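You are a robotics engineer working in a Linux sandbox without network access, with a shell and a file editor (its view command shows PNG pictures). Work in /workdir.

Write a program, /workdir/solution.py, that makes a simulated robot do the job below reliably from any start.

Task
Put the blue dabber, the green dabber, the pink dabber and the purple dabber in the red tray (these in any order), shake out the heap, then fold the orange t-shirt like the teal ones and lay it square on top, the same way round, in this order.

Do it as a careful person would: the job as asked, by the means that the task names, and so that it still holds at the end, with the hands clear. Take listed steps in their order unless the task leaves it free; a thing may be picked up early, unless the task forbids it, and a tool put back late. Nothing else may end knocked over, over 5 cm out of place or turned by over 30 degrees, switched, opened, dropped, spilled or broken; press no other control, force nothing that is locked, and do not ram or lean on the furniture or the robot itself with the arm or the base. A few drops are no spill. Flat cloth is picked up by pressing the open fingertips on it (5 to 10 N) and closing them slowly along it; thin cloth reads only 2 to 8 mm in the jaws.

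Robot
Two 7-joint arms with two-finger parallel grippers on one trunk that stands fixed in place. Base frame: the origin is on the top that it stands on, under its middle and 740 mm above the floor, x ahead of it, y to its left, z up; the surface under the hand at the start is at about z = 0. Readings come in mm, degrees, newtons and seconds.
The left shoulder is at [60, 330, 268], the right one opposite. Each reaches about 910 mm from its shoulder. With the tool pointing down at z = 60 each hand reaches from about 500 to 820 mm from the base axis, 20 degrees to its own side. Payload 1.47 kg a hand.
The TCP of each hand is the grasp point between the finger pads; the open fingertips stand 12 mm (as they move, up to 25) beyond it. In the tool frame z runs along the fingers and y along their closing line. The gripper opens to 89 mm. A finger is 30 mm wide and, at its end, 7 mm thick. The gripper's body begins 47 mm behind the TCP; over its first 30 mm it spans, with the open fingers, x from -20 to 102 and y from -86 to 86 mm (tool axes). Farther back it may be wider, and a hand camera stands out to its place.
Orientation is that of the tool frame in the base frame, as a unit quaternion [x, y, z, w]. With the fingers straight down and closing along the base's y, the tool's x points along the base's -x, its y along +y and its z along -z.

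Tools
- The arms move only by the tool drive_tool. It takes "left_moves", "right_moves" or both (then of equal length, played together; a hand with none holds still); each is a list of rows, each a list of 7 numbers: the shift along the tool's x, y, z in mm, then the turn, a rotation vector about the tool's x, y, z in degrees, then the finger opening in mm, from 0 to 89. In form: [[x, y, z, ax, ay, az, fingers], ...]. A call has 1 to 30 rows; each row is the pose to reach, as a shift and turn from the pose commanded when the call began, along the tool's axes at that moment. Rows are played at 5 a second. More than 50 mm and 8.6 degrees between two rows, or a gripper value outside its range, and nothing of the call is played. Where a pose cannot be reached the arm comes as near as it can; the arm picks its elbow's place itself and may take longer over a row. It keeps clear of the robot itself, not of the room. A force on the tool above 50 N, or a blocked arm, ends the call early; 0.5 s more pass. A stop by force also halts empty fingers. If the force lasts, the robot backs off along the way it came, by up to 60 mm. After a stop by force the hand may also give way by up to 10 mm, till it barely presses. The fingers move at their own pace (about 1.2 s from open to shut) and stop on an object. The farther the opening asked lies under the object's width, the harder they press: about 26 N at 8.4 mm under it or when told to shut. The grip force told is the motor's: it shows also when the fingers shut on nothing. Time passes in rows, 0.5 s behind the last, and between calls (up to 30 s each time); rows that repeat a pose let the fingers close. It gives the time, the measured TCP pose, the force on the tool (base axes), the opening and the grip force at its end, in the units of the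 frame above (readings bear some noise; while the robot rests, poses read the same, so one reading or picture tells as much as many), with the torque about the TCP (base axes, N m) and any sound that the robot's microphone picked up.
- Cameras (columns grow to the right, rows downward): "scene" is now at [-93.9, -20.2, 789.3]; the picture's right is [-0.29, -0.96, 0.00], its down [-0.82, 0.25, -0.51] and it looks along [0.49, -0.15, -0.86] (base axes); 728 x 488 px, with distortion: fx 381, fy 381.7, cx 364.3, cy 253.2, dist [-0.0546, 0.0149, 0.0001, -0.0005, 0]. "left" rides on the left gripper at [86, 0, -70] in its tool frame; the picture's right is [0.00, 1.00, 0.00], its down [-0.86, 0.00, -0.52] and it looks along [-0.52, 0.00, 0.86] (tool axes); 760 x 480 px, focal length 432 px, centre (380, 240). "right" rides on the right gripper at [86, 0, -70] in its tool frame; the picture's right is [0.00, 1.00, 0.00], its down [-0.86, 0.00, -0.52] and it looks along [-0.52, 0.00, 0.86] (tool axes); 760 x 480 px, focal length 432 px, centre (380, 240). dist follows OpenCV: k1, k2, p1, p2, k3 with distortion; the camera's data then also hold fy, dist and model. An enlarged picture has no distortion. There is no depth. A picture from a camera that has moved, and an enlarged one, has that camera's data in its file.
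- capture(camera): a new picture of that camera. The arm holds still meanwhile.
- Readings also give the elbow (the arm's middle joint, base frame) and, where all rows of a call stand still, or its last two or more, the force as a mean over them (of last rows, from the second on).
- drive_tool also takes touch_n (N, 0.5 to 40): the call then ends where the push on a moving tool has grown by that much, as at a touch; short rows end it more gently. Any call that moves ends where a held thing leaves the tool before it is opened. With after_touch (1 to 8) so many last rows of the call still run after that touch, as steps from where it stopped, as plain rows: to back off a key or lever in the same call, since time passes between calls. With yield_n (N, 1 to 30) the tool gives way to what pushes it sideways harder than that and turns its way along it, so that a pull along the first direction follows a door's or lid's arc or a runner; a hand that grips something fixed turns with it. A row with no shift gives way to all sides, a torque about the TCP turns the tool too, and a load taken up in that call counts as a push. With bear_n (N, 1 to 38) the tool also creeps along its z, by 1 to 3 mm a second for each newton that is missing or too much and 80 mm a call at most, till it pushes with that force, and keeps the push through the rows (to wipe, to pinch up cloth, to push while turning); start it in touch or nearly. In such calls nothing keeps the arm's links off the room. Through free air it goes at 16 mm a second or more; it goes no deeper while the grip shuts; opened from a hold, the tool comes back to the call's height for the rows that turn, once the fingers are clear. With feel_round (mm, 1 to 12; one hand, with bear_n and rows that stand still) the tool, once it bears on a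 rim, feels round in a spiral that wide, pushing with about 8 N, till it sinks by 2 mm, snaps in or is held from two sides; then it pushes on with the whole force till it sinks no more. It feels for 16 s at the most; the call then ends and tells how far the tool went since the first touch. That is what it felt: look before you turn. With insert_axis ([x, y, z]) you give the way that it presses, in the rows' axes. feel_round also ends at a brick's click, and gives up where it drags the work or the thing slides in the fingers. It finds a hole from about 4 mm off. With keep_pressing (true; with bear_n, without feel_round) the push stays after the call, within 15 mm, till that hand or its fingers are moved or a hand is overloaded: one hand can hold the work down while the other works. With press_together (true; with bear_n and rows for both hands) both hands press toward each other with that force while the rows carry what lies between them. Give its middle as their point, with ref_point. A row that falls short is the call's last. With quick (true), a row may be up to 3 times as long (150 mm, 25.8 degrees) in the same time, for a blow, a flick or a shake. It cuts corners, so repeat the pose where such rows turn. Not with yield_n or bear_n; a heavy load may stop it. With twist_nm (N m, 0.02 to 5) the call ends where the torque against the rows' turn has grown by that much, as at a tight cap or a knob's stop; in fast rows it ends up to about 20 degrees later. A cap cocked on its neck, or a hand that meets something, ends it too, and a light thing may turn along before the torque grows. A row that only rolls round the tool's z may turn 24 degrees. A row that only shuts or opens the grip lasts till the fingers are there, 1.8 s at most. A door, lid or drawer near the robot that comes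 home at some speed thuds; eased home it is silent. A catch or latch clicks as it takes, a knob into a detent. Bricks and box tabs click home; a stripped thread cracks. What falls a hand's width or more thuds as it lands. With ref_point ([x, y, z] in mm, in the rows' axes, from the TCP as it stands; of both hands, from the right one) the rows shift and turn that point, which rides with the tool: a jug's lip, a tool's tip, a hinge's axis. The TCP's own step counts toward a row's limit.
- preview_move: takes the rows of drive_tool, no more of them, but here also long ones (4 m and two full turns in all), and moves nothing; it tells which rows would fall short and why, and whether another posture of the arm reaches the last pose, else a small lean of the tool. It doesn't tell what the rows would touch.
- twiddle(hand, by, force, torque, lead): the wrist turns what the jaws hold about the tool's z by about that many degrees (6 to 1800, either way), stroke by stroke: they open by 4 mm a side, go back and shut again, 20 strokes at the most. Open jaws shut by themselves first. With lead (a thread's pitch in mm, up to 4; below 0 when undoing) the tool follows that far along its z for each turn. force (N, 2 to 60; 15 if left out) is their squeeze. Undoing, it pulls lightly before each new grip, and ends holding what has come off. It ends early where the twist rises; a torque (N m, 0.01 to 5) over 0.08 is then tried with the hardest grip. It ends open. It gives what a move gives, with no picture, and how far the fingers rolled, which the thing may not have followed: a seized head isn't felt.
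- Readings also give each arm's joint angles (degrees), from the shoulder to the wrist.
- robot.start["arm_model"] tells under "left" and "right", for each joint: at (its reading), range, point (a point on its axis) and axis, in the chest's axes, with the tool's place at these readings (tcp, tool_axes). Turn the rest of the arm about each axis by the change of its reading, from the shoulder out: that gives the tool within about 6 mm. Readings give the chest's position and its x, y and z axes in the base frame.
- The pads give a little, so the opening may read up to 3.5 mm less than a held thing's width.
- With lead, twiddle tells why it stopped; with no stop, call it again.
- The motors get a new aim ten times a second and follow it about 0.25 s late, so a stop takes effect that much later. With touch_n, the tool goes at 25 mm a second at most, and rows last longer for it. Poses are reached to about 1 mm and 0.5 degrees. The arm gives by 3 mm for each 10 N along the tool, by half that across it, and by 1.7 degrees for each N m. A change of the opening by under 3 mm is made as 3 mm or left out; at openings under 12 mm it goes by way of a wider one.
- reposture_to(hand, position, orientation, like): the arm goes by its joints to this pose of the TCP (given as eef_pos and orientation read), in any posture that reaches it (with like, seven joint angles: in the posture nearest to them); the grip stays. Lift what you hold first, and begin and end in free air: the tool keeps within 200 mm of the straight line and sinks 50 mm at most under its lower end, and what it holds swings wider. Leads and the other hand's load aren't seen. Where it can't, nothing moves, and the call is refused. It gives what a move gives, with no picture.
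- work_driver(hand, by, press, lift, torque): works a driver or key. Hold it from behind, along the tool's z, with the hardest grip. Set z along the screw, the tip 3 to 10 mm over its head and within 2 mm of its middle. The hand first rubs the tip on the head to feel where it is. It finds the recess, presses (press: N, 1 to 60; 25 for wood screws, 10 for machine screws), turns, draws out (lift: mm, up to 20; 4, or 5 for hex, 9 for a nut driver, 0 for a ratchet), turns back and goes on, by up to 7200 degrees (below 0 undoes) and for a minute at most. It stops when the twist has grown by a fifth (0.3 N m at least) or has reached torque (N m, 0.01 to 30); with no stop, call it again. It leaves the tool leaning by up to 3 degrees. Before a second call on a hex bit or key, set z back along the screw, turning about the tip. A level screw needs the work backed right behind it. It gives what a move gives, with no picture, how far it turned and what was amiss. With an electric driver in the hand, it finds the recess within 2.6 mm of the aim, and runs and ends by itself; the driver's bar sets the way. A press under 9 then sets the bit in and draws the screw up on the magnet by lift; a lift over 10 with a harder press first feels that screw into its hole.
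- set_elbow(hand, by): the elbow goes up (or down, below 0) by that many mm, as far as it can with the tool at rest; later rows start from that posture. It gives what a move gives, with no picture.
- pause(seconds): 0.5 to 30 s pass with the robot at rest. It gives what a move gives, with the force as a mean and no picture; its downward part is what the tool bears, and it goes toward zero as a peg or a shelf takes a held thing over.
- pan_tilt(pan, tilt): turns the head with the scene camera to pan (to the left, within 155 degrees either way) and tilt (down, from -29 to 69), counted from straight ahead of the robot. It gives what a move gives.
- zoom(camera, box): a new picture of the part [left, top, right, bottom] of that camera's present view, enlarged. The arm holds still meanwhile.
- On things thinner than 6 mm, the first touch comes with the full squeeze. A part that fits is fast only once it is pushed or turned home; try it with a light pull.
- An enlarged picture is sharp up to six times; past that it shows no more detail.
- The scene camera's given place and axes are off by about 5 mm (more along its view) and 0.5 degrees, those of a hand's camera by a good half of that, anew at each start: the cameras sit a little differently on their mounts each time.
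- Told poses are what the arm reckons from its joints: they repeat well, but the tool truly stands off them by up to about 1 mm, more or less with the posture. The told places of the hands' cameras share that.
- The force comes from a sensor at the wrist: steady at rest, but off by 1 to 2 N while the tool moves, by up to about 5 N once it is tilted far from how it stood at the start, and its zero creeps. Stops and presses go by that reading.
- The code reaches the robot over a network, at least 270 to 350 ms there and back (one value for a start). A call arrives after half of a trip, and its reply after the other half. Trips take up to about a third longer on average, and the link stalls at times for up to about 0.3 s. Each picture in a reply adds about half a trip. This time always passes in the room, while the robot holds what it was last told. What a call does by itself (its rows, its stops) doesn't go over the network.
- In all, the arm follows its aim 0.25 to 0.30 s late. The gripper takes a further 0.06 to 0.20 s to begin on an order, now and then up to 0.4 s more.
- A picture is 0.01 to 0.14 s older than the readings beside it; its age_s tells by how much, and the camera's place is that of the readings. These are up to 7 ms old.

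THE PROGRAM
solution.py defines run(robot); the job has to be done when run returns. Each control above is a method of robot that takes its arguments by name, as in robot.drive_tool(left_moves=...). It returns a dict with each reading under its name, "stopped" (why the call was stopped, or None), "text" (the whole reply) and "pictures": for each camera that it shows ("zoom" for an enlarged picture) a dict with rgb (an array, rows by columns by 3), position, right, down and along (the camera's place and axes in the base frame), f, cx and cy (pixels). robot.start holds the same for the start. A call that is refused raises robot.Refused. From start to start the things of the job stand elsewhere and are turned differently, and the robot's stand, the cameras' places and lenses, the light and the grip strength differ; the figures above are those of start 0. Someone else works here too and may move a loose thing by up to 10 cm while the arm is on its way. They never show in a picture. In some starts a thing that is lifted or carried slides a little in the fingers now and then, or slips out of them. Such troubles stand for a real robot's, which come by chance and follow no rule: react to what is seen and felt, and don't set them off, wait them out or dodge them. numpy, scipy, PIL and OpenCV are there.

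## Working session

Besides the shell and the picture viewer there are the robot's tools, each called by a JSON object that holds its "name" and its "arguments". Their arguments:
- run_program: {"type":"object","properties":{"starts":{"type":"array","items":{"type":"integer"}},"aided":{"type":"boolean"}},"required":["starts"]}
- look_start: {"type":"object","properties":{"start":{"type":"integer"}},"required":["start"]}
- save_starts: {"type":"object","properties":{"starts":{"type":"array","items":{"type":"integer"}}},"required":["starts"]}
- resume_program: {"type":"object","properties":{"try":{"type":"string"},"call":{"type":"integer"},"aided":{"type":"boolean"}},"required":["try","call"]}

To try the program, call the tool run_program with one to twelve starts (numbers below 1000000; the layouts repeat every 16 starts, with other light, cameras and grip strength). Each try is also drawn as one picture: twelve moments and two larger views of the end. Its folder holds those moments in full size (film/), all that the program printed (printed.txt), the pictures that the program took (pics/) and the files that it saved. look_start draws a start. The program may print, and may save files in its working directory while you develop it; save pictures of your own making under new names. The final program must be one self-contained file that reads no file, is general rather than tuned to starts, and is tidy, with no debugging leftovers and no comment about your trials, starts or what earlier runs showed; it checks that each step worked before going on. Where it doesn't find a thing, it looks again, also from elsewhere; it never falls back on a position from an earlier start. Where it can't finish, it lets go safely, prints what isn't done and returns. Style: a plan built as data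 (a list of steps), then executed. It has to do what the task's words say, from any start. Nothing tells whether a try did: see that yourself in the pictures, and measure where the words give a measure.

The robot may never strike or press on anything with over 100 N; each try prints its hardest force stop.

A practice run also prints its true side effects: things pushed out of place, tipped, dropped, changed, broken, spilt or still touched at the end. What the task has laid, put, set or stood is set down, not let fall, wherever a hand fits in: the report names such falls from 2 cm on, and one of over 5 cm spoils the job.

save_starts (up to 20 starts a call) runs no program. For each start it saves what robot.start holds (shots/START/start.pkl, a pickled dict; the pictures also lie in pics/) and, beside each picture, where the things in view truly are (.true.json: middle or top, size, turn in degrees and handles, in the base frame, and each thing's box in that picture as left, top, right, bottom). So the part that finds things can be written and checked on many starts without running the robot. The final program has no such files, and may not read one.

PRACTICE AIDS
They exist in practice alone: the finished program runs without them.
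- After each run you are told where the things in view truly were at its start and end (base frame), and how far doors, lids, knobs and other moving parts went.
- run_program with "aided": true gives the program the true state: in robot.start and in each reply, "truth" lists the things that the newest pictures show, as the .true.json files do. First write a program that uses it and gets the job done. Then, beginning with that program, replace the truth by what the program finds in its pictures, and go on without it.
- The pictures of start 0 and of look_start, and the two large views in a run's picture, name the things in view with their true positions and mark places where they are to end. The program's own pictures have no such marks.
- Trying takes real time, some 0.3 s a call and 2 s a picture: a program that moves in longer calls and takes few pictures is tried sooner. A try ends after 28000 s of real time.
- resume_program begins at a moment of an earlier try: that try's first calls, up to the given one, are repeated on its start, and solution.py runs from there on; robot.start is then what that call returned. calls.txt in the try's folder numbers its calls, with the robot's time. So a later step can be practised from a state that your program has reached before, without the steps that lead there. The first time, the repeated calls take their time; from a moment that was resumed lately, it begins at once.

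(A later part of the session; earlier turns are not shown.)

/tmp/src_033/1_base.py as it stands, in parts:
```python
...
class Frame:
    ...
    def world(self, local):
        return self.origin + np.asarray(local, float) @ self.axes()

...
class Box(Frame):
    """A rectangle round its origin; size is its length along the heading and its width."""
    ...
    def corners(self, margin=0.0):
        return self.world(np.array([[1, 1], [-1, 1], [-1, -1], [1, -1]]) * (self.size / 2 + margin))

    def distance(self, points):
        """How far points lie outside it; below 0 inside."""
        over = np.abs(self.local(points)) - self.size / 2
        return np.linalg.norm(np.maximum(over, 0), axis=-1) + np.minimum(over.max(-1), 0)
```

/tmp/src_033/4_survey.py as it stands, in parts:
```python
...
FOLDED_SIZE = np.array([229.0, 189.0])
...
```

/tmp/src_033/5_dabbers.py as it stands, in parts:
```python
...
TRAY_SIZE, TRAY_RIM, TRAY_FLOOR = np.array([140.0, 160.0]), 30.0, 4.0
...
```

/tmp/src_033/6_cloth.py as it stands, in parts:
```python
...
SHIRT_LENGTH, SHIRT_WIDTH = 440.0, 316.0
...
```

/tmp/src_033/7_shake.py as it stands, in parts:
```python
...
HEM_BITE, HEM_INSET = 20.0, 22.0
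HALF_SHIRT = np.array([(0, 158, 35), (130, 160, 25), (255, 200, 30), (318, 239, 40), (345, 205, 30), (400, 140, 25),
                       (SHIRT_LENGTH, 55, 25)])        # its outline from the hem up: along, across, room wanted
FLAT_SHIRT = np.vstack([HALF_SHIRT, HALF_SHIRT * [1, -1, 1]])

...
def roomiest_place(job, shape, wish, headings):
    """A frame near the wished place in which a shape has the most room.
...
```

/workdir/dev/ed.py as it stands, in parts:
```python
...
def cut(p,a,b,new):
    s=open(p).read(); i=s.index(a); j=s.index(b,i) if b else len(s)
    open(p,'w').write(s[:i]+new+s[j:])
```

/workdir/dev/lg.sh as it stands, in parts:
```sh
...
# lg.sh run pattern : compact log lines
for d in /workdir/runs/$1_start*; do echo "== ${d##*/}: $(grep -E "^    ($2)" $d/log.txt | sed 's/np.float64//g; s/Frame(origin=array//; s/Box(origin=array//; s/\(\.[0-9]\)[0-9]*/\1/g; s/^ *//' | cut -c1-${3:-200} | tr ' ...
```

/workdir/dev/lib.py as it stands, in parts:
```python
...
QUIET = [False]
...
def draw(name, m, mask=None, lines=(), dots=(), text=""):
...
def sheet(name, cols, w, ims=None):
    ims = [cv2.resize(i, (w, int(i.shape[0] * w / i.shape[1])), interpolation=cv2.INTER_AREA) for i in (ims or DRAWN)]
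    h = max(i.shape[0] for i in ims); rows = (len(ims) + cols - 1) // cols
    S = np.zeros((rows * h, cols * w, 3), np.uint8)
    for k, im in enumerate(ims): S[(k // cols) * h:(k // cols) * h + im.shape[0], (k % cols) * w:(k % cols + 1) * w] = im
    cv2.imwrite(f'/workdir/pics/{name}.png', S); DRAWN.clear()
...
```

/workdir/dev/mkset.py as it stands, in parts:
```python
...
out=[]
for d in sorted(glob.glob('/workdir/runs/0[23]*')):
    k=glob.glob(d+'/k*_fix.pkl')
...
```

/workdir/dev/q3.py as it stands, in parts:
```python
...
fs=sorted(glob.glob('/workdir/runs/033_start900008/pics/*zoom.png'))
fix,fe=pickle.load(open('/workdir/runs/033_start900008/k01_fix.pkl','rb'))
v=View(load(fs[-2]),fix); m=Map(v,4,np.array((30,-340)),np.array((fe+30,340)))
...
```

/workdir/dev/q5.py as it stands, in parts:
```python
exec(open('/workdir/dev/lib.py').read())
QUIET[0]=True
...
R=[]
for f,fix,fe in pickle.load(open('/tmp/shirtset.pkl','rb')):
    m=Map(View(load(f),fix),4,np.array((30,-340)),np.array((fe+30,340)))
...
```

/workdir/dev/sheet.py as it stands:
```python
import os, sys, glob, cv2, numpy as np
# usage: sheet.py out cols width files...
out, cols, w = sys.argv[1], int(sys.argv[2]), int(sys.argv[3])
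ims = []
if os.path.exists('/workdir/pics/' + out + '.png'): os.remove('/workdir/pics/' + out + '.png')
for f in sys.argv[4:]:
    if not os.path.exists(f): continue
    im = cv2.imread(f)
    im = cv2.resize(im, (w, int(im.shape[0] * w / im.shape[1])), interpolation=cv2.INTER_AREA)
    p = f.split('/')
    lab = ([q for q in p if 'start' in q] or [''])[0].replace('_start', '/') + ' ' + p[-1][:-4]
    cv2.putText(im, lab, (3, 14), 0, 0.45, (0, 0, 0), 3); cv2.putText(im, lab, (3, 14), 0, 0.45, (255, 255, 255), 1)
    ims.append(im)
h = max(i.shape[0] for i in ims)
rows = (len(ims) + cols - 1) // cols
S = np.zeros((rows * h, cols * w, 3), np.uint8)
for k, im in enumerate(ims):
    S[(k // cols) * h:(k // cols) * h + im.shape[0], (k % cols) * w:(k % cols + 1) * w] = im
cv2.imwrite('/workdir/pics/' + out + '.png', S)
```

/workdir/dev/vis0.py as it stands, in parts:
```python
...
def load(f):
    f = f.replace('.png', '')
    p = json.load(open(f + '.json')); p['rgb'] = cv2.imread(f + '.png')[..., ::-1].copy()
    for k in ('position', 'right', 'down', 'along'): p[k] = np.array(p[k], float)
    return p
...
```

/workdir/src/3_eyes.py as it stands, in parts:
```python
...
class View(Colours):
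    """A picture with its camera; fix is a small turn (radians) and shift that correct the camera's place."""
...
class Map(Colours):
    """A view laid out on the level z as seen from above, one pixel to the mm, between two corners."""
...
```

View /workdir/pics/b.png

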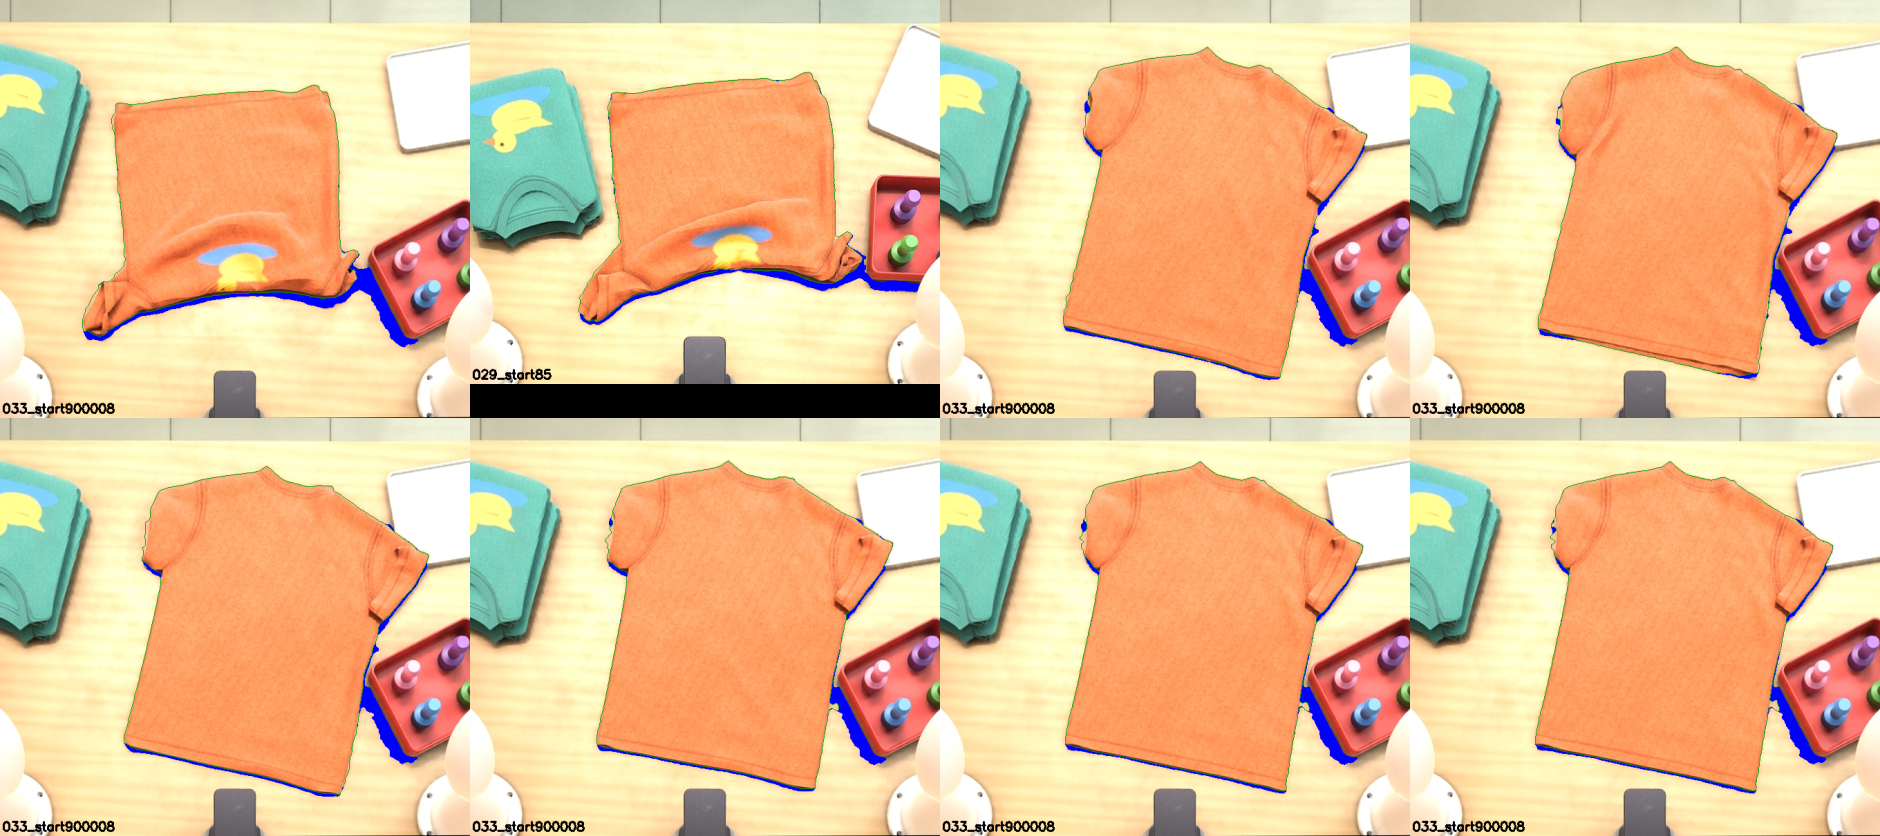

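```bash
cd /workdir && for d in runs/033*; do echo $d; grep -E "^ +(place|flat\?|heading|span)" $d/log.txt | sed 's/np.float64//; s/Frame(origin=array//' | awk '/heading [-0-9]/{h=$0; p=prev} /flat\?/{if(h){print p; print h; print substr($0,1,40); exit}} {prev=$0}' | cut -c1-110; done; python3 dev/sheet.py a 6 310 $(for d in runs/033*; do ls $d/d*_side.png $d/d*last.png 2>/dev/null | head -1; done)
```

```text
runs/033_start160000
    place ((1664.6776804113936), ([100., 0.]), heading=-6))
    heading -93.63145387346859 269.8483973340914
    flat? [94.9 5.2] -6.9 hem 2 widths [
runs/033_start271841
    place ((3836.278281393402), ([100., 5.]), heading=-6))
    heading 8.972609780389803 269.31679094985986
    flat? [96.2 3.9] -6.3 hem -2 widths 
runs/033_start314162
    place ((1400.4645228984532), ([100., 5.]), heading=-9))
    heading -95.26262710064034 274.60588544073636
    flat? [99.9 8.6] -9.7 hem -2 widths 
runs/033_start400003
    place ((196.8345346449939), ([150., -5.]), heading=-6))
    heading -92.95760223567397 271.33186798023956
    flat? [141.9 -7.4] -4.9 hem -4 width
runs/033_start45610
    place ((183.77763740013947), ([140., 0.]), heading=-6))
    heading -92.11951188566725 270.3437819783206
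    flat? [138.2 3.7] -3.3 hem 2 widths 
runs/033_start512004
    place ((2033.8299607295176), ([140., 25.]), heading=-6))
    heading 12.065447615604086 267.64957672092805
    flat? [136.4 26.8] -5.7 hem -4 width
runs/033_start600005
    place ((7045.639509415271), ([100., 10.]), heading=-15))
    heading 3.7338813973395872 276.32329790540086
    flat? [88.8 21.3] -13.1 hem 0 widths
runs/033_start712006
    place ((162.76923152416092), ([150., 0.]), heading=-6))
    heading 9.413134707805398 276.3020494964783
    flat? [143.9 5. ] -2.8 hem 6 widths 
runs/033_start7885
    place ((634.6735204137059), ([120., 10.]), heading=-12))
    heading -94.22224966194183 273.06961945111993
    flat? [110.4 19.5] -11.7 hem 2 width
runs/033_start800007
    place ((4122.426531735218), ([130., 5.]), heading=-15))
    heading -93.15053047729084 274.2449236848465
    flat? [122.8 13.9] -12.2 hem -4 widt
runs/033_start900008
    place ((969.1382971522373), ([120., 5.]), heading=-12))
    heading 5.377023596900472 277.84881860153087
    flat? [107.8 -30.6] 4.1 hem -45 widt
runs/033_start990009
    place ((1747.242776268589), ([150., 5.]), heading=-12))
    heading -95.68623504195725 272.7150906855385
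    flat? [145.7 11.5] -9.9 hem -1 width
```

```bash
cd /workdir && cat dev/sheet.py; ls -la pics/a.png
```

```text
import os, sys, glob, cv2, numpy as np
# usage: sheet.py out cols width files...
out, cols, w = sys.argv[1], int(sys.argv[2]), int(sys.argv[3])
ims = []
if os.path.exists('/workdir/pics/' + out + '.png'): os.remove('/workdir/pics/' + out + '.png')
for f in sys.argv[4:]:
    if not os.path.exists(f): continue
    im = cv2.imread(f)
    im = cv2.resize(im, (w, int(im.shape[0] * w / im.shape[1])), interpolation=cv2.INTER_AREA)
    p = f.split('/')
    lab = ([q for q in p if 'start' in q] or [''])[0].replace('_start', '/') + ' ' + p[-1][:-4]
    cv2.putText(im, lab, (3, 14), 0, 0.45, (0, 0, 0), 3); cv2.putText(im, lab, (3, 14), 0, 0.45, (255, 255, 255), 1)
    ims.append(im)
h = max(i.shape[0] for i in ims)
rows = (len(ims) + cols - 1) // cols
S = np.zeros((rows * h, cols * w, 3), np.uint8)
for k, im in enumerate(ims):
    S[(k // cols) * h:(k // cols) * h + im.shape[0], (k % cols) * w:(k % cols + 1) * w] = im
cv2.imwrite('/workdir/pics/' + out + '.png', S)
-rw-r--r-- 1 agent agent 1524384 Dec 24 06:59 pics/a.png
```

View /workdir/pics/a.png

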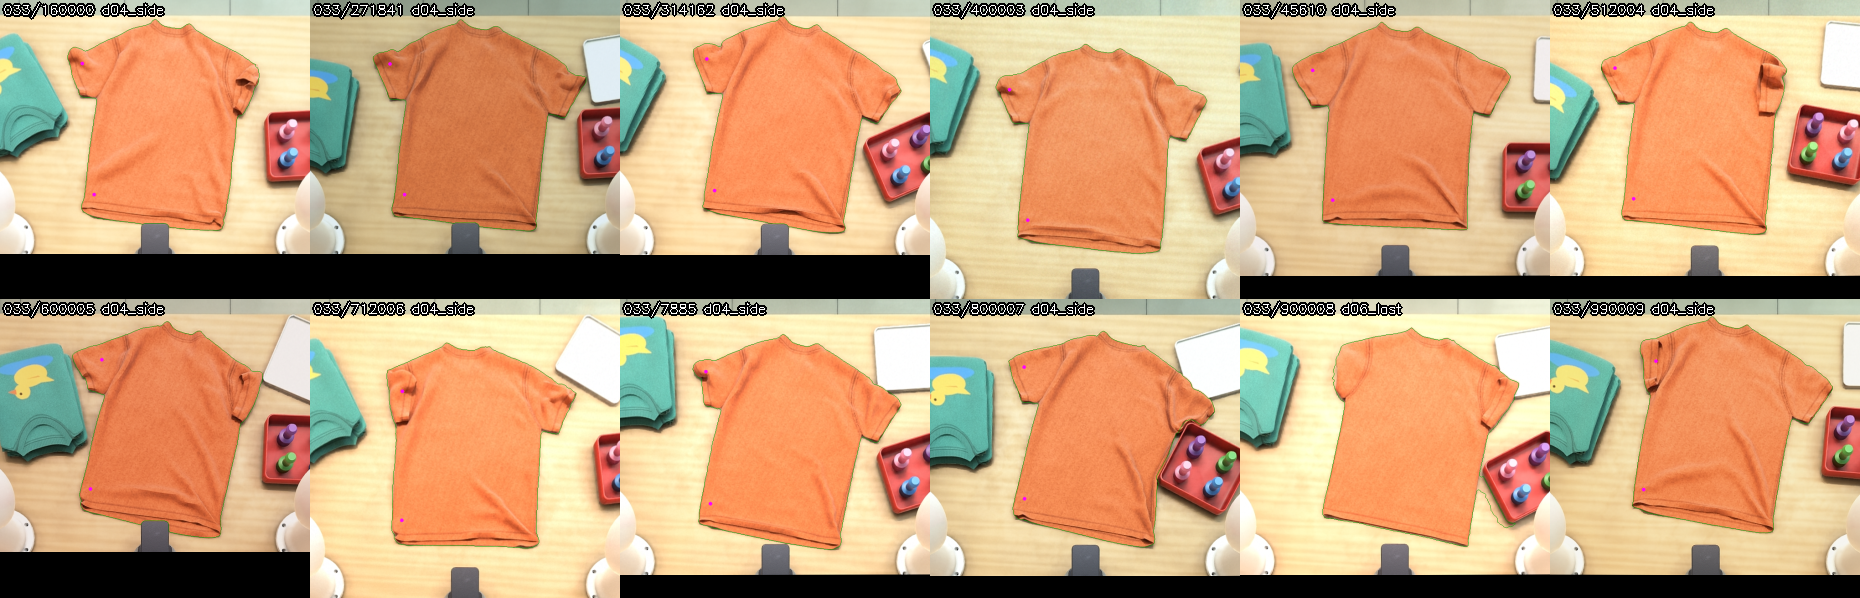

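```bash
cd /workdir && cat > /tmp/e.py <<'EOF'
exec(open('/workdir/dev/ed.py').read())
cut('/workdir/src/7_shake.py','HALF_SHIRT = ','FLAT_SHIRT = ','''HALF_SHIRT = np.array([      # its outline from the hem up: along, across, room wanted
    (0, 158, 25), (50, 158, 35), (100, 158, 22), (140, 158, 22), (180, 158, 22), (220, 158, 22), (255, 165, 22),
    (255, 200, 25), (295, 218, 25), (332, 235, 35), (360, 195, 20), (400, 140, 20), (SHIRT_LENGTH, 55, 20)])
''')
EOF
cat dev/ed.py; python3 /tmp/e.py; sed -n 4,14p src/7_shake.py
cat > dev/q6.py <<'EOF'
exec(open('/workdir/dev/lib.py').read())
import re
QUIET[0]=True
L={}
for d in sorted(glob.glob('/workdir/runs/0[23]*')):
    if os.path.exists(d+'/d02_corners.png') and os.path.exists(d+'/k01_fix.pkl'): L[int(d.split('start')[1])%16]=d
S=pickle.load(open('/tmp/shirtset.pkl','rb'))
class J: pass
def nums(s): return [float(x) for x in re.findall(r'-?\d+\.?\d*',s.replace('float64','').replace('float32',''))]
def job_of(d):
    j=J(); j.far_edge=pickle.load(open(d+'/k01_fix.pkl','rb'))[1]; j.palette=None
    for l in open(d+'/log.txt'):
        if l.startswith('    tray'): v=nums(l); j.tray=Box(np.array(v[:2]),v[2],TRAY_SIZE)
        if l.startswith('    palette Box'): v=nums(l); j.palette=Box(np.array(v[:2]),v[2],np.array(v[3:5]))
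        if l.startswith('    pile'): v=nums(l); j.pile=Box(np.array(v[:2]),v[2],FOLDED_SIZE); break
    return j
if __name__=='__main__':
  for k in sorted(L):
    d=L[k]; j=job_of(d)
    f,fix,fe=[s for s in S if s[0].startswith(d+'/')][0]
    m=Map(View(load(f),fix),4,np.array((30,-400)),np.array((fe+30,400)))
    p=roomiest_place(j, FLAT_SHIRT, [140, 0], {turn: 3 * turn ** 2 for turn in range(-15, 16, 3)})
    o=np.vstack([HALF_SHIRT[:,:2],HALF_SHIRT[::-1,:2]*[1,-1]]); w=p.world(o)
    print(k,p.origin,p.heading,'pile',j.pile.distance(w).min().round(),'tray',j.tray.distance(w).min().round(),'pal',j.palette and j.palette.distance(w).min().round(),'pile at',j.pile.origin,j.pile.heading,fe)
    draw('x',m,None,[w,j.pile.corners(),j.tray.corners()],text=str(k))
  sheet('b',6,310)
EOF
python3 dev/q6.py
```

```text
def sub(p, *pairs):
    s=open(p).read()
    for a,b in pairs:
        assert s.count(a)==1,(p,a,s.count(a))
        s=s.replace(a,b)
    open(p,'w').write(s)
def cut(p,a,b,new):
    s=open(p).read(); i=s.index(a); j=s.index(b,i) if b else len(s)
    open(p,'w').write(s[:i]+new+s[j:])

ROUNDS = 10
SHAKE_X = 330.0
HEM_BITE, HEM_INSET = 20.0, 22.0
HALF_SHIRT = np.array([      # its outline from the hem up: along, across, room wanted
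    (0, 158, 25), (50, 158, 35), (100, 158, 22), (140, 158, 22), (180, 158, 22), (220, 158, 22), (255, 165, 22),
    (255, 200, 25), (295, 218, 25), (332, 235, 35), (360, 195, 20), (400, 140, 20), (SHIRT_LENGTH, 55, 20)])
FLAT_SHIRT = np.vstack([HALF_SHIRT, HALF_SHIRT * [1, -1, 1]])


class Pair:
0 [100.   5.] -6 pile 31.0 tray 19.0 pal 93.0 pile at [366.  314.8] 28.298493576049793 558.0
1 [100.   5.] -6 pile 34.0 tray 22.0 pal 8.0 pile at [332.7 339.1] -9.574154663085892 558.0
2 [100.   0.] -6 pile 31.0 tray 14.0 pal 80.0 pile at [386.5 365.4] -28.136456298828136 560.0
3 [140.   0.] -6 pile 41.0 tray 32.0 pal 109.0 pile at [476.1 351.5] -20.991467285156205 658.0
4 [140.  15.] -3 pile 18.0 tray 2.0 pal 16.0 pile at [372.8 358. ] -28.949795532226574 606.0
5 [100.  15.] -15 pile 14.0 tray -6.0 pal -3.0 pile at [349.4 257.9] 11.878127288818348 556.0
6 [140.   5.] -6 pile 35.0 tray 53.0 pal 22.0 pile at [448.2 337.9] 25.830746841430653 656.0
7 [140.  45.] -15 pile 19.0 tray -6.0 pal -13.0 pile at [382.9 295.6] -1.543667602539017 608.0
8 [120.  10.] -12 pile 37.0 tray 4.0 pal -10.0 pile at [437.  324.2] -16.009594726562455 606.0
9 [140.   5.] -12 pile 19.0 tray -2.0 pal 31.0 pile at [403.5 305.5] -21.23533325195308 606.0
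10 [140.   5.] -6 pile 44.0 tray 63.0 pal 41.0 pile at [404.1 332.1] 7.393908691406239 606.0
11 [150.  -5.] 0 pile 41.0 tray 27.0 pal 33.0 pile at [490.2 365.3] -5.159271240234375 658.0
12 [140.   0.] -3 pile 38.0 tray 29.0 pal 71.0 pile at [432.2 380.3] -21.430252075195312 606.0
13 [120.  10.] -12 pile 48.0 tray 26.0 pal 4.0 pile at [464.1 313.1] 1.4329258918762093 606.0
14 [180.  35.] -12 pile 32.0 tray 4.0 pal 81.0 pile at [441.1 318.7] 2.0916311740875244 658.0
15 [190. -25.] -12 pile 11.0 tray -7.0 pal -14.0 pile at [438.3 256.3] -13.430953979492188 656.0
```

View /workdir/pics/b.png

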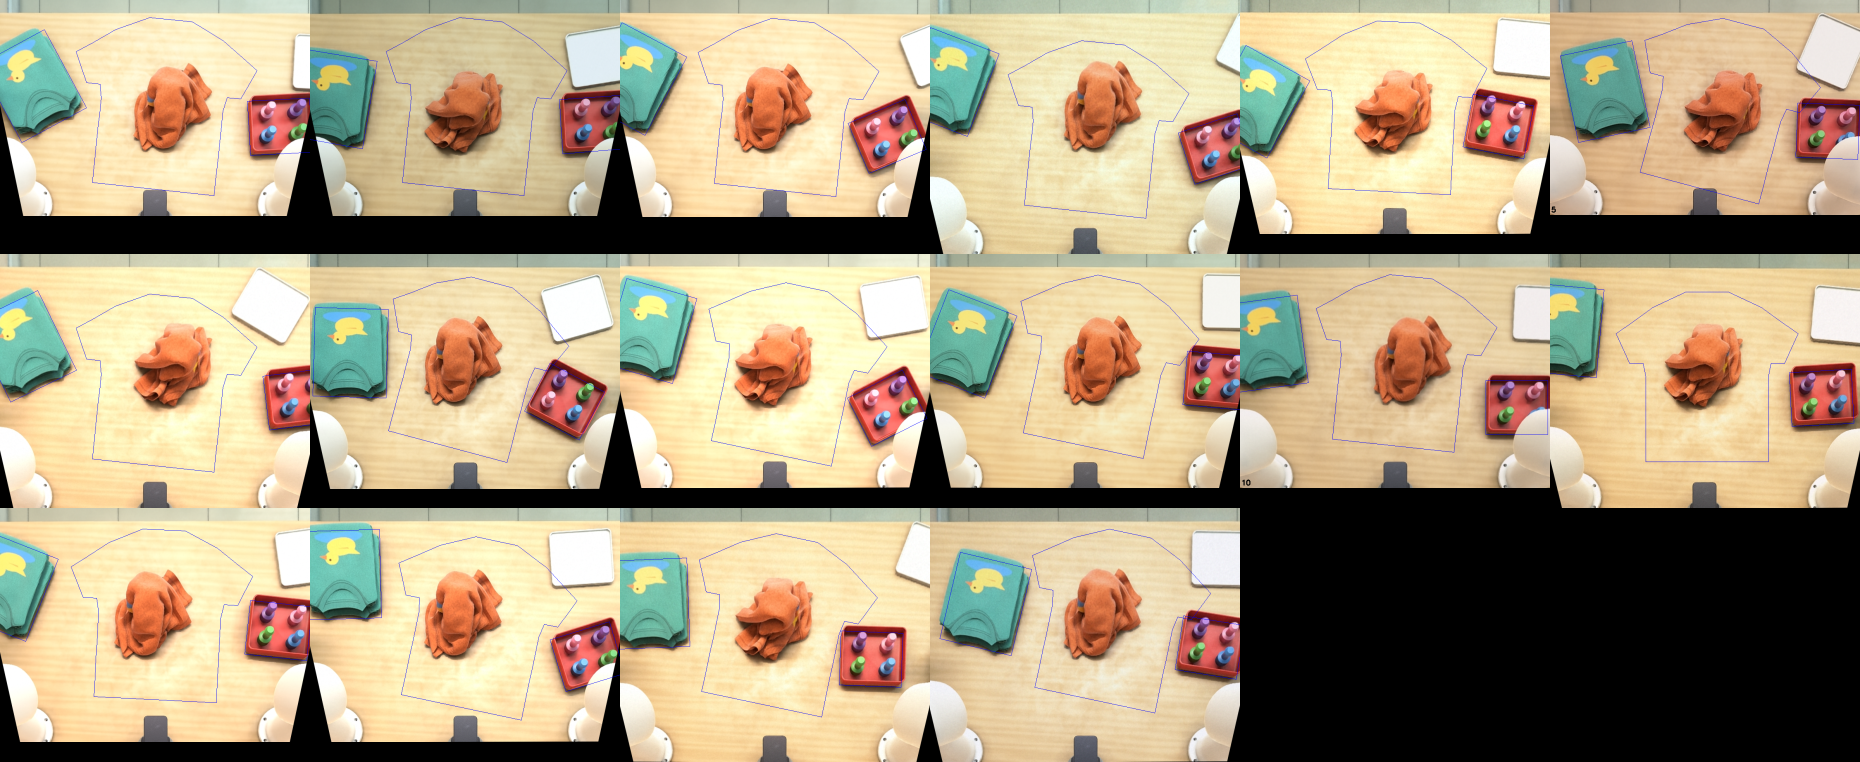

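```bash
cd /workdir && for d in 033_start712006 032_start102 033_start160000 032_start96; do ls runs/$d/d*png | tr '\n' ' ' | sed 's/runs\/[0-9a-z_]*\///g'; ls runs/$d/pics | grep png | tail -14 | tr '\n' ' '; echo; done; grep -A40 "STEP lay it" runs/033_start712006/log.txt | cut -c1-200
```

```text
d02_corners.png d03_hem.png d04_side.png d05_side.png d06_half.png d07_packet.png d08_pile.png d09_packet.png 194_zoom.png 204_zoom.png 205_zoom.png 206_zoom.png 207_zoom.png 208_zoom.png 209_zoom.png 213_zoom.png 218_zoom.png 221_zoom.png 223_zoom.png 229_left.png 232_zoom.png 234_zoom.png 
d02_corners.png d03_hem.png d04_side.png d05_side.png d06_half.png d07_packet.png d08_packet.png 200_zoom.png 201_zoom.png 202_zoom.png 203_zoom.png 204_zoom.png 208_zoom.png 213_zoom.png 223_zoom.png 224_zoom.png 225_zoom.png 226_zoom.png 227_zoom.png 228_zoom.png 230_zoom.png 
d02_corners.png d03_hem.png d04_side.png d05_side.png d06_half.png d07_packet.png d08_pile.png d09_packet.png 200_zoom.png 201_zoom.png 202_zoom.png 203_zoom.png 204_zoom.png 208_zoom.png 213_zoom.png 216_zoom.png 218_zoom.png 224_left.png 227_zoom.png 228_zoom.png 229_zoom.png 230_zoom.png 
d02_corners.png d03_hem.png d04_side.png d05_side.png d06_half.png d07_packet.png d08_pile.png d09_packet.png 190_zoom.png 201_zoom.png 202_zoom.png 203_zoom.png 204_zoom.png 205_zoom.png 206_zoom.png 209_zoom.png 215_zoom.png 217_zoom.png 219_zoom.png 226_left.png 228_zoom.png 230_zoom.png 
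    STEP lay it on the teal pile
#166 drive park t=303/1061 |l [604,43,142] w26.5 F[0,0,0] e[227,213] j-14,125 |r [599,-78,140] w25.6 F[0,0,0] e[218,-226] j-15,128 
#167 repos park t=307/1063 |l [430,380,295] w26.5 F[0,0,0] e[7,324] j-0,-8 
#168 repos park t=310/1068 |r [429,-380,295] w25.6 F[-1,0,0] e[6,-325] j-1,-8 
    tray [ 311.1 -365.4 7. ]
    palette Box(origin=array([ 553.2, -298.3]), heading=np.float64(-31.25), size=array([138.4, 158.4]), height=0.0)
    pile [448.4 338.4] 25.627560806274403 40.154937523202804
    packet [468.7 -9.3] -2.8 [226.5 184.7] filled 96
#175 repos pinch t=318/1082 |l [363,58,145] w26.5 F[0,0,0] e[64,321] j4,135 
#176 repos pinch t=322/1089 |r [362,-66,144] w25.6 F[0,0,0] e[60,-324] j6,140 
    fresh 0
#178 drive pinch t=325/1092 |l [363,59,95] w54.5 F[0,0,0] e[90,300] j5,137 |r [362,-66,95] w53.6 F[0,0,0] e[87,-303] j6,143 
#179 drive pinch t=328/1102 |l [363,58,40] w54.5 F[0,0,0] e[128,272] j4,142 |r [362,-66,41] w53.6 F[0,0,1] e[125,-276] j5,148 
#180 drive pinch t=330/1123 |l [390,56,34] w5.6 F[-1,0,8] e[146,263] j3,140 |r [388,-67,34] w6.9 F[-2,0,6] e[143,-268] j4,145 
#181 drive lift_packet t=333/1161 |l [509,52,299] w4.3 F[0,0,0] e[126,288] j3,122 |r [507,-73,303] w5.6 F[0,0,0] e[117,-296] j3,126 
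#183 drive lay_on_pile t=337/1234 |l [309,340,302] w4.1 F[0,-1,0] e[-49,370] j-12,121 |r [366,221,300] w4.1 F[-2,2,0] e[199,-164] j16,124 
    beside 0.0
#185 drive lay_on_pile t=342/1315 |l [497,436,81] w4.1 F[0,-2,3] e[164,332] j-25,98 |r [548,308,79] w4.1 F[-3,2,4] e[240,-110] j5,120 
#187 drive lay_on_pile t=344/1358 |l [511,443,82] w43.5 F[0,0,0] e[176,331] j-24,96 |r [564,312,79] w44.4 F[-1,0,6] e[244,-110] j5,120 
#188 drive lay_on_pile t=347/1382 |l [549,461,142] w43.5 F[0,0,0] e[179,331] j-28,95 |r [598,327,132] w43.5 F[1,1,3] e[247,-114] j4,119 
    STEP see that it lies square on the pile
#189 repos park t=350/1388 |r [430,-380,295] w43.5 F[0,0,0] e[7,-324] j-0,-8 
#190 repos look_down t=353/1391 |l [482,309,311] w43.5 F[-1,0,1] e[193,322] j-2,164 
#191 drive look_down t=355/1393 |l [482,309,312] w88.8 F[0,0,1] e[195,322] j-2,164 
#193 repos park t=360/1401 |l [430,380,296] w88.8 F[0,0,0] e[7,325] j-1,-8 
    packet [441.4 342. ] 28.1 [226.6 219.4] filled 89
    SETBACK the shirt is not folded neatly
#195 drive open_hands t=362/1406 |l [430,380,295] w60.1 F[0,0,0] e[7,325] j-1,-8 |r [430,-380,295] w57.5 F[0,0,0] e[7,-324] j-0,-8 
```

```bash
cd /workdir/runs && a=033_start712006; b=033_start160000; c=032_start96; python3 ../dev/sheet.py a 6 320 $a/d06_half.png $a/d07_packet.png $a/pics/218_zoom.png $a/pics/221_zoom.png $a/pics/223_zoom.png $a/d08_pile.png $b/d06_half.png $b/d07_packet.png $b/pics/213_zoom.png $b/pics/216_zoom.png $b/pics/218_zoom.png $b/d08_pile.png $c/d06_half.png $c/d07_packet.png $c/pics/215_zoom.png $c/pics/217_zoom.png $c/pics/219_zoom.png $c/d08_pile.png; grep -E "SETB|packet" 032_start102/log.txt
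```

```text
    packet [485.9 -16.6] -1.4 [225.2 199.1] filled 93
#177 drive lift_packet t=332/1292 |l [530,53,299] w7.1 F[0,-1,-1] e[141,283] j5,122 |r [522,-86,301] w6.9 F[0,0,0] e[122,-296] j3,122 
    SETBACK a hand fell short of its pose
    packet [202.1 -8.7] 1.1 [169. 221.4] filled 91
    SETBACK the shirt is not folded neatly
```

View /workdir/pics/a.png

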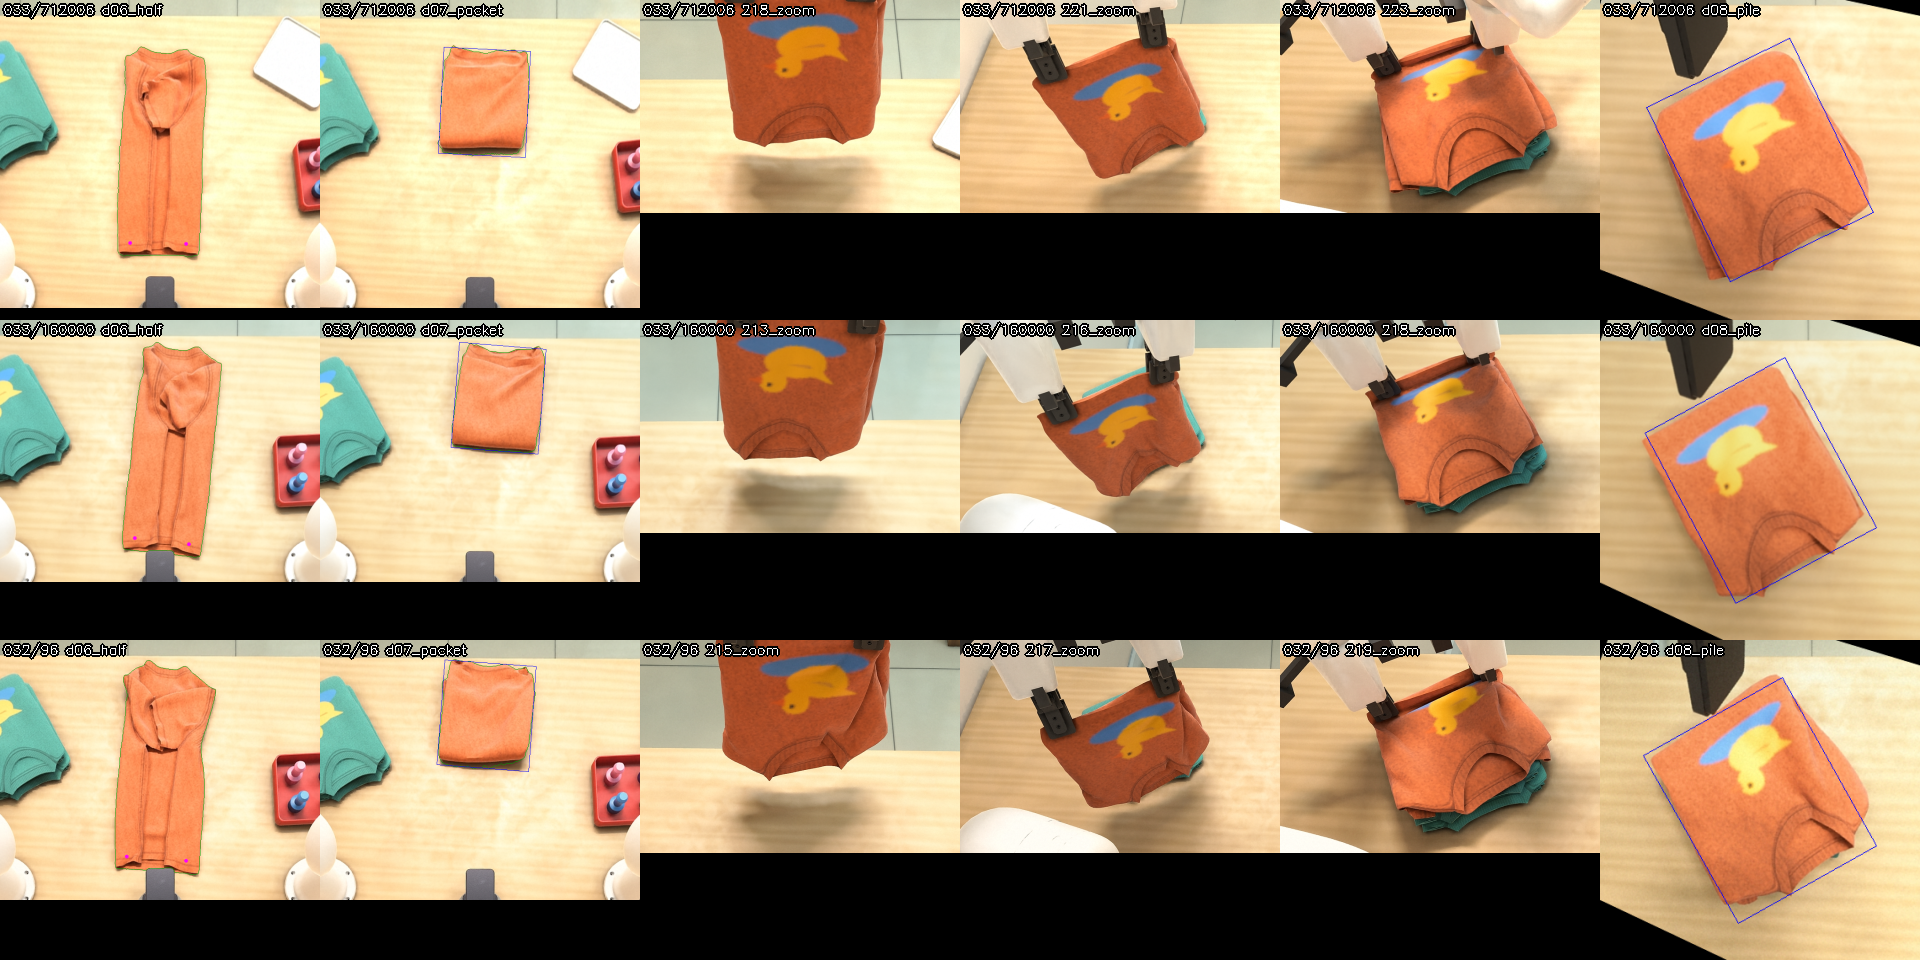

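```bash
cd /workdir/runs && for d in 032* 033*; do python3 - $d <<'EOF'
import sys,re
d=sys.argv[1]; L=open(d+'/log.txt').read().split('\n')
i=[k for k,l in enumerate(L) if 'lift_packet' in l]
if i:
    i=i[0]; w=lambda l: re.findall(r' w([\d.]+)',l)
    p=[l for l in L if l.startswith('    packet')]
    f=[l for l in L if 'final' in l]
    pl=[l for l in L if l.startswith('    pile')][-1].split(']')[1].split()[0][:5]
    print(d[:3],d[9:].ljust(7),pl,w(L[i-1]),w(L[i]),w(L[i+1]),[re.findall(r'\[([^\]]*)\]',x)[1] for x in p], f[0][9:] if f else '')
EOF
done; grep -B4 SETB 032_start102/log.txt | head -5 | cut -c1-420
```

```text
032 100     -27.5 ['7.2', '7.2'] ['6.4', '7.2'] [] ['227.6 197.9', '216.2 207.1']  [[-10.5 18.5] [ 2.4 10. ] [ 10.5 -7.9] [ -2.4 0.6]] water [ 73.4 -11.3]
032 101     13.57 ['6.8', '8.4'] ['6.5', '7.2'] [] ['218.2 192.5', '220.3 197.3']  [[ 3.4 3.4] [12.1 7.2] [ 8.7 -1.1] [-0.1 -4.9]] water [76.9 -1.8]
032 102     27.14 ['8.0', '7.1'] ['7.1', '6.9'] [] ['225.2 199.1', '169. 221.4'] 
032 105     -19.9 ['7.9', '6.5'] ['6.7', '4.3'] [] ['220.4 184.2', '222.5 209.8']  [[ 2.8 6.1] [ 9.6 18.7] [ -2.3 -1.7] [ -9.1 -14.4]] water [ 72.4 -12.1]
032 106     8.761 ['7.6', '7.6'] ['7.1', '6.7'] [] ['221.3 198.7', '222.3 208. ']  [[ -4.5 11.2] [ 2.4 2.5] [ 10.5 -16.4] [ 3.7 -7.7]] water [ 80.6 -18.9]
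032 107     -5.15 ['6.7', '6.7'] ['6.4', '6.7'] [] ['224.1 192.5', '224.8 209.9']  [[ -3.5 14.6] [ 1.4 -3. ] [ 17.8 -23.2] [ 13. -5.6]] water [ 81.4 -14.5]
032 108     -21.4 ['7.3', '6.7'] ['6.4', '5.9'] [] ['232. 187.9', '219.7 199.5']  [[-12.9 8.9] [ -3.3 -1.7] [ 6.3 -12. ] [ -3.3 -1.4]] water [ 71.3 -17.7]
032 111     -13.3 ['6.4', '6.7'] ['4.5', '6.4'] [] ['219.5 192.6', '228.2 206.8']  [[ -2.4 13.3] [ -1.4 6.3] [ 4.9 -11.3] [ 3.9 -4.4]] water [72.7 -9.8]
032 96      29.38 ['7.0', '8.6'] ['6.6', '8.2'] [] ['224.5 195.2', '223.7 213.3'] 
032 97      -8.52 ['6.0', '8.1'] ['5.7', '7.3'] [] ['219.2 194.1', '223.1 212.2']  [[-10.9 18.1] [ -4.6 4.5] [ 8.4 -18.3] [ 2.1 -4.7]] water [ 71.3 -17.3]
032 98      -26.2 ['7.6', '7.1'] ['6.7', '6.7'] [] ['225.4 182.5', '225.1 203.6']  [[ -9.1 11.9] [ -5. 3. ] [ 3. -11.5] [ -1.1 -2.6]] water [ 70.5 -15.2]
032 99      -20.1 ['6.3', '7.6'] ['5.7', '6.7'] [] ['218.6 190. ', '223.6 211.2']  [[ -7.6 21.9] [ -1.9 11.2] [ 8.2 -10.8] [ 2.6 -0. ]] water [72.4 -6. ]
033 160000  28.28 ['7.2', '7.2'] ['6.7', '6.5'] ['6.5', '6.0'] ['224.2 184.9', '227.5 195.1']  [[-6.3 17.1] [-4.7 10.2] [ 1.3 4.2] [-0.3 11.1]] water [71.2 16. ]
033 314162  -28.1 ['8.1', '8.4'] ['7.2', '7.2'] ['7.2', '7.2'] ['224. 187.4', '224.7 189.9']  [[-5.7 -0.8] [-1.4 0.2] [-2.2 -0.7] [-6.5 -1.7]] water [ 62.3 -10.2]
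033 400003  -20.9 ['7.2', '8.4'] ['6.8', '7.6'] ['6.8', '7.6'] ['222.8 187.9', '222.2 197.4']  [[-12.2 14.9] [ -4.6 -3.5] [ 11.8 -11.2] [ 4.2 7.2]] water [64.5 -5.5]
033 45610   7.473 ['8.4', '7.7'] ['7.7', '7.3'] ['7.7', '7.3'] ['217.7 176.8', '219.2 186.2']  [[-3.2 4.9] [ 7.1 -8.5] [18.4 -5.4] [ 8.2 8. ]] water [77.3 -3.2]
033 512004  -29.1 ['6.4', '6.4'] ['5.6', '5.2'] ['5.6', '4.8'] ['228.7 198.2', '220. 201.6']  [[-15.9 7. ] [ -6.5 -5.5] [ 4.9 -17.7] [ -4.4 -5.2]] water [ 64.7 -11.2]
033 600005  12.00 ['8.1', '7.1'] ['7.6', '6.9'] ['7.6', '6.9'] ['219.3 191.3', '221. 195.4']  [[ 7.3 2.2] [15.5 10.8] [ 7.9 4.6] [-0.3 -4.1]] water [77. -1.8]
033 712006  25.62 ['5.6', '6.9'] ['4.3', '5.6'] ['4.1', '4.1'] ['226.5 184.7', '226.6 219.4'] 
033 7885    1.469 ['6.7', '7.2'] ['6.1', '6.7'] ['6.1', '6.4'] ['225.5 181.2', '228.8 198.1']  [[ 3.4 3.9] [ 3.7 7.9] [ 0.2 -1.1] [-0. -5.1]] water [72.2 0.4]
033 990009  -21.2 ['7.9', '7.2'] ['6.8', '7.2'] ['6.8', '6.8'] ['218.4 184.2', '224.2 199.3']  [[ -5.3 2.8] [ -0.3 -6. ] [ 7.6 -16.1] [ 2.6 -7.3]] water [71.3 -5.2]
#176 drive pinch t=329/1257 |l [412,53,33] w8.0 F[-3,0,8] e[160,259] j5,140 |r [405,-84,33] w7.1 F[-2,-1,7] e[149,-271] j4,139 
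#177 drive lift_packet t=332/1292 |l [530,53,299] w7.1 F[0,-1,-1] e[141,283] j5,122 |r [522,-86,301] w6.9 F[0,0,0] e[122,-296] j3,122 
    truth [[545, -79, 80], [545, 50, 90], [520, -33, 180], [533, 35, 177]] neck [515.0, -19.0, 79.0] open 0.1 top 296.0 mid [534.0, -15.0, 196.0] corners [[578, 79], [524, 79], [514, -104], [567, -120]]
#179 drive lay_on_pile t=335/1331 |l [328,321,298] w6.9 F[3,-6,-1] e[8,350] j-11,116 |r [386,183,298] w6.4 F[-2,5,-1] e[216,-117] j14,126 right hand out of reach, approached as far as the arm can: row 11 (row 11: the arm is stretched; short by 11.0 mm and 1.0 degrees)
    SETBACK a hand fell short of its pose
```

```bash
cd /workdir/runs && for d in 032*; do echo $d $(grep "^    pile" $d/log.txt | tail -1 | cut -c9-32) $(grep "^    T " $d/log.txt | cut -c1-200); done; cat 033_start160000/printed.txt; cat ../shots/0/pics/000_scene.true.json | python3 -c "
import json,sys
for t in json.load(sys.stdin)['things']:
    if 'shirt' in t['name'] or 'teal' in t['name']: print(t)"
```

```text
032_start100 [372.2 357.5] -27.53506 T [[ 98. 99.] [-100. 98.] [ -96. -93.] [ 109. -88.]] neck [-103. -16.] 43.0 own [[ -95. -71.] [-103. 87.] [ -39. -15.] [ -12. 36.]] 79.0
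032_start101 [349.1 255.4] 13.575887 T [[106. -97.] [113. 91.] [-79. 112.] [-86. -93.]] neck [-101. 13.] 43.0 own [[-80. -42.] [-85. 67.] [-28. -11.] [-33. -37.]] 80.0
032_start102 [447.9 337.3] 27.140935 T [[-354. -335.] [-255. -131.] [-397. -77.] [-478. -237.]] neck [-329. -218.] 2.0 own [[-338. -297.] [-279. -154.] [-390. -196.] [-353. -159.]] 65.0
032_start105 [403.7 303. ] -19.98623 T [[111. 87.] [-73. 108.] [-97. -82.] [105. -87.]] neck [-100. 12.] 43.0 own [[-86. -55.] [-80. 71.] [-29. -22.] [-35. 33.]] 76.0
032_start106 [406.7 333.7] 8.7619152 T [[ 112. -94.] [ 103. 95.] [-100. 96.] [ -94. -101.]] neck [-101. -20.] 45.0 own [[ -93. -56.] [-107. 74.] [ -27. -25.] [ -30. 34.]] 74.0
032_start107 [490.2 365.3] -5.159423 T [[ 124. -89.] [ 108. 97.] [ -91. 92.] [ -76. -115.]] neck [-95. -14.] 43.0 own [[-84. -72.] [-97. 70.] [-13. -31.] [-29. 37.]] 80.0
032_start108 [432.2 380.3] -21.43025 T [[ 98. 90.] [-100. 88.] [-103. -100.] [ 104. -84.]] neck [-106. -20.] 46.0 own [[-110. -62.] [-105. 67.] [ -33. -27.] [ -18. 43.]] 76.0
032_start111 [438.3 256.4] -13.35949 T [[ 105. 84.] [ -89. 93.] [ -86. -104.] [ 107. -89.]] neck [-107. -9.] 43.0 own [[-85. -68.] [-86. 59.] [-29. -22.] [-31. 37.]] 76.0
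032_start96 [364.8 313.1] 29.388767 T [[ 117. -92.] [ 105. 91.] [ -96. 85.] [ -63. -114.]] neck [-105. -19.] 43.0 own [[ -77. -67.] [-101. 74.] [ -45. -8.] [ -33. 10.]] 81.0
032_start97 [332.5 339.9] -8.521820 T [[ 103. 89.] [ -89. 94.] [ -92. -107.] [ 106. -93.]] neck [-106. -32.] 47.0 own [[-95. -69.] [-92. 65.] [-33. 55.] [-26. 16.]] 81.0
032_start98 [380.6 361.2] -26.29776 T [[102. 93.] [-87. 93.] [-84. -98.] [111. -81.]] neck [-102. -16.] 46.0 own [[-95. -38.] [-92. 50.] [-32. -22.] [-25. 47.]] 80.0
032_start99 [478.1 351.9] -20.10147 T [[ 106. 93.] [ -89. 100.] [ -79. -103.] [ 114. -74.]] neck [-106. -9.] 45.0 own [[-88. -37.] [-94. 84.] [-36. -0.] [-36. 46.]] 81.0
Done.
{'name': 'orange t-shirt', 'centre': [305.0, -37.0, 33.0], 'corners': [[400.0, -90.0, 30.0], [302.0, 54.0, 4.0], [200.0, 26.0, 4.0], [291.0, -144.0, 8.0]], 'top_z': 116.0, 'own_corners': [[231.0, -35.0, 2.0], [295.0, -30.0, 2.0], [346.0, -134.0, 1.0], [248.0, 41.0, 1.0]], 'lies_open': 0.2, 'neck': [394.0, -54.0, 2.0], 'box': [282, 237, 368, 334]}
{'name': 'folded teal t-shirt', 'centre': [365.0, 315.0, 31.0], 'size': [189.0, 229.0, 21.0], 'yaw': 118.0, 'tilt': 0, 'foot_top_z': [21.0, 42.0], 'box': [103, 246, 215, 356]}
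{'name': 'grey shirt tray', 'centre': [98.0, -604.0, 43.0], 'size': [240.0, 310.0, 85.0], 'yaw': 88.0, 'tilt': 0, 'foot_top_z': [0.0, 85.0], 'box': [550, 226, 696, 376]}
```

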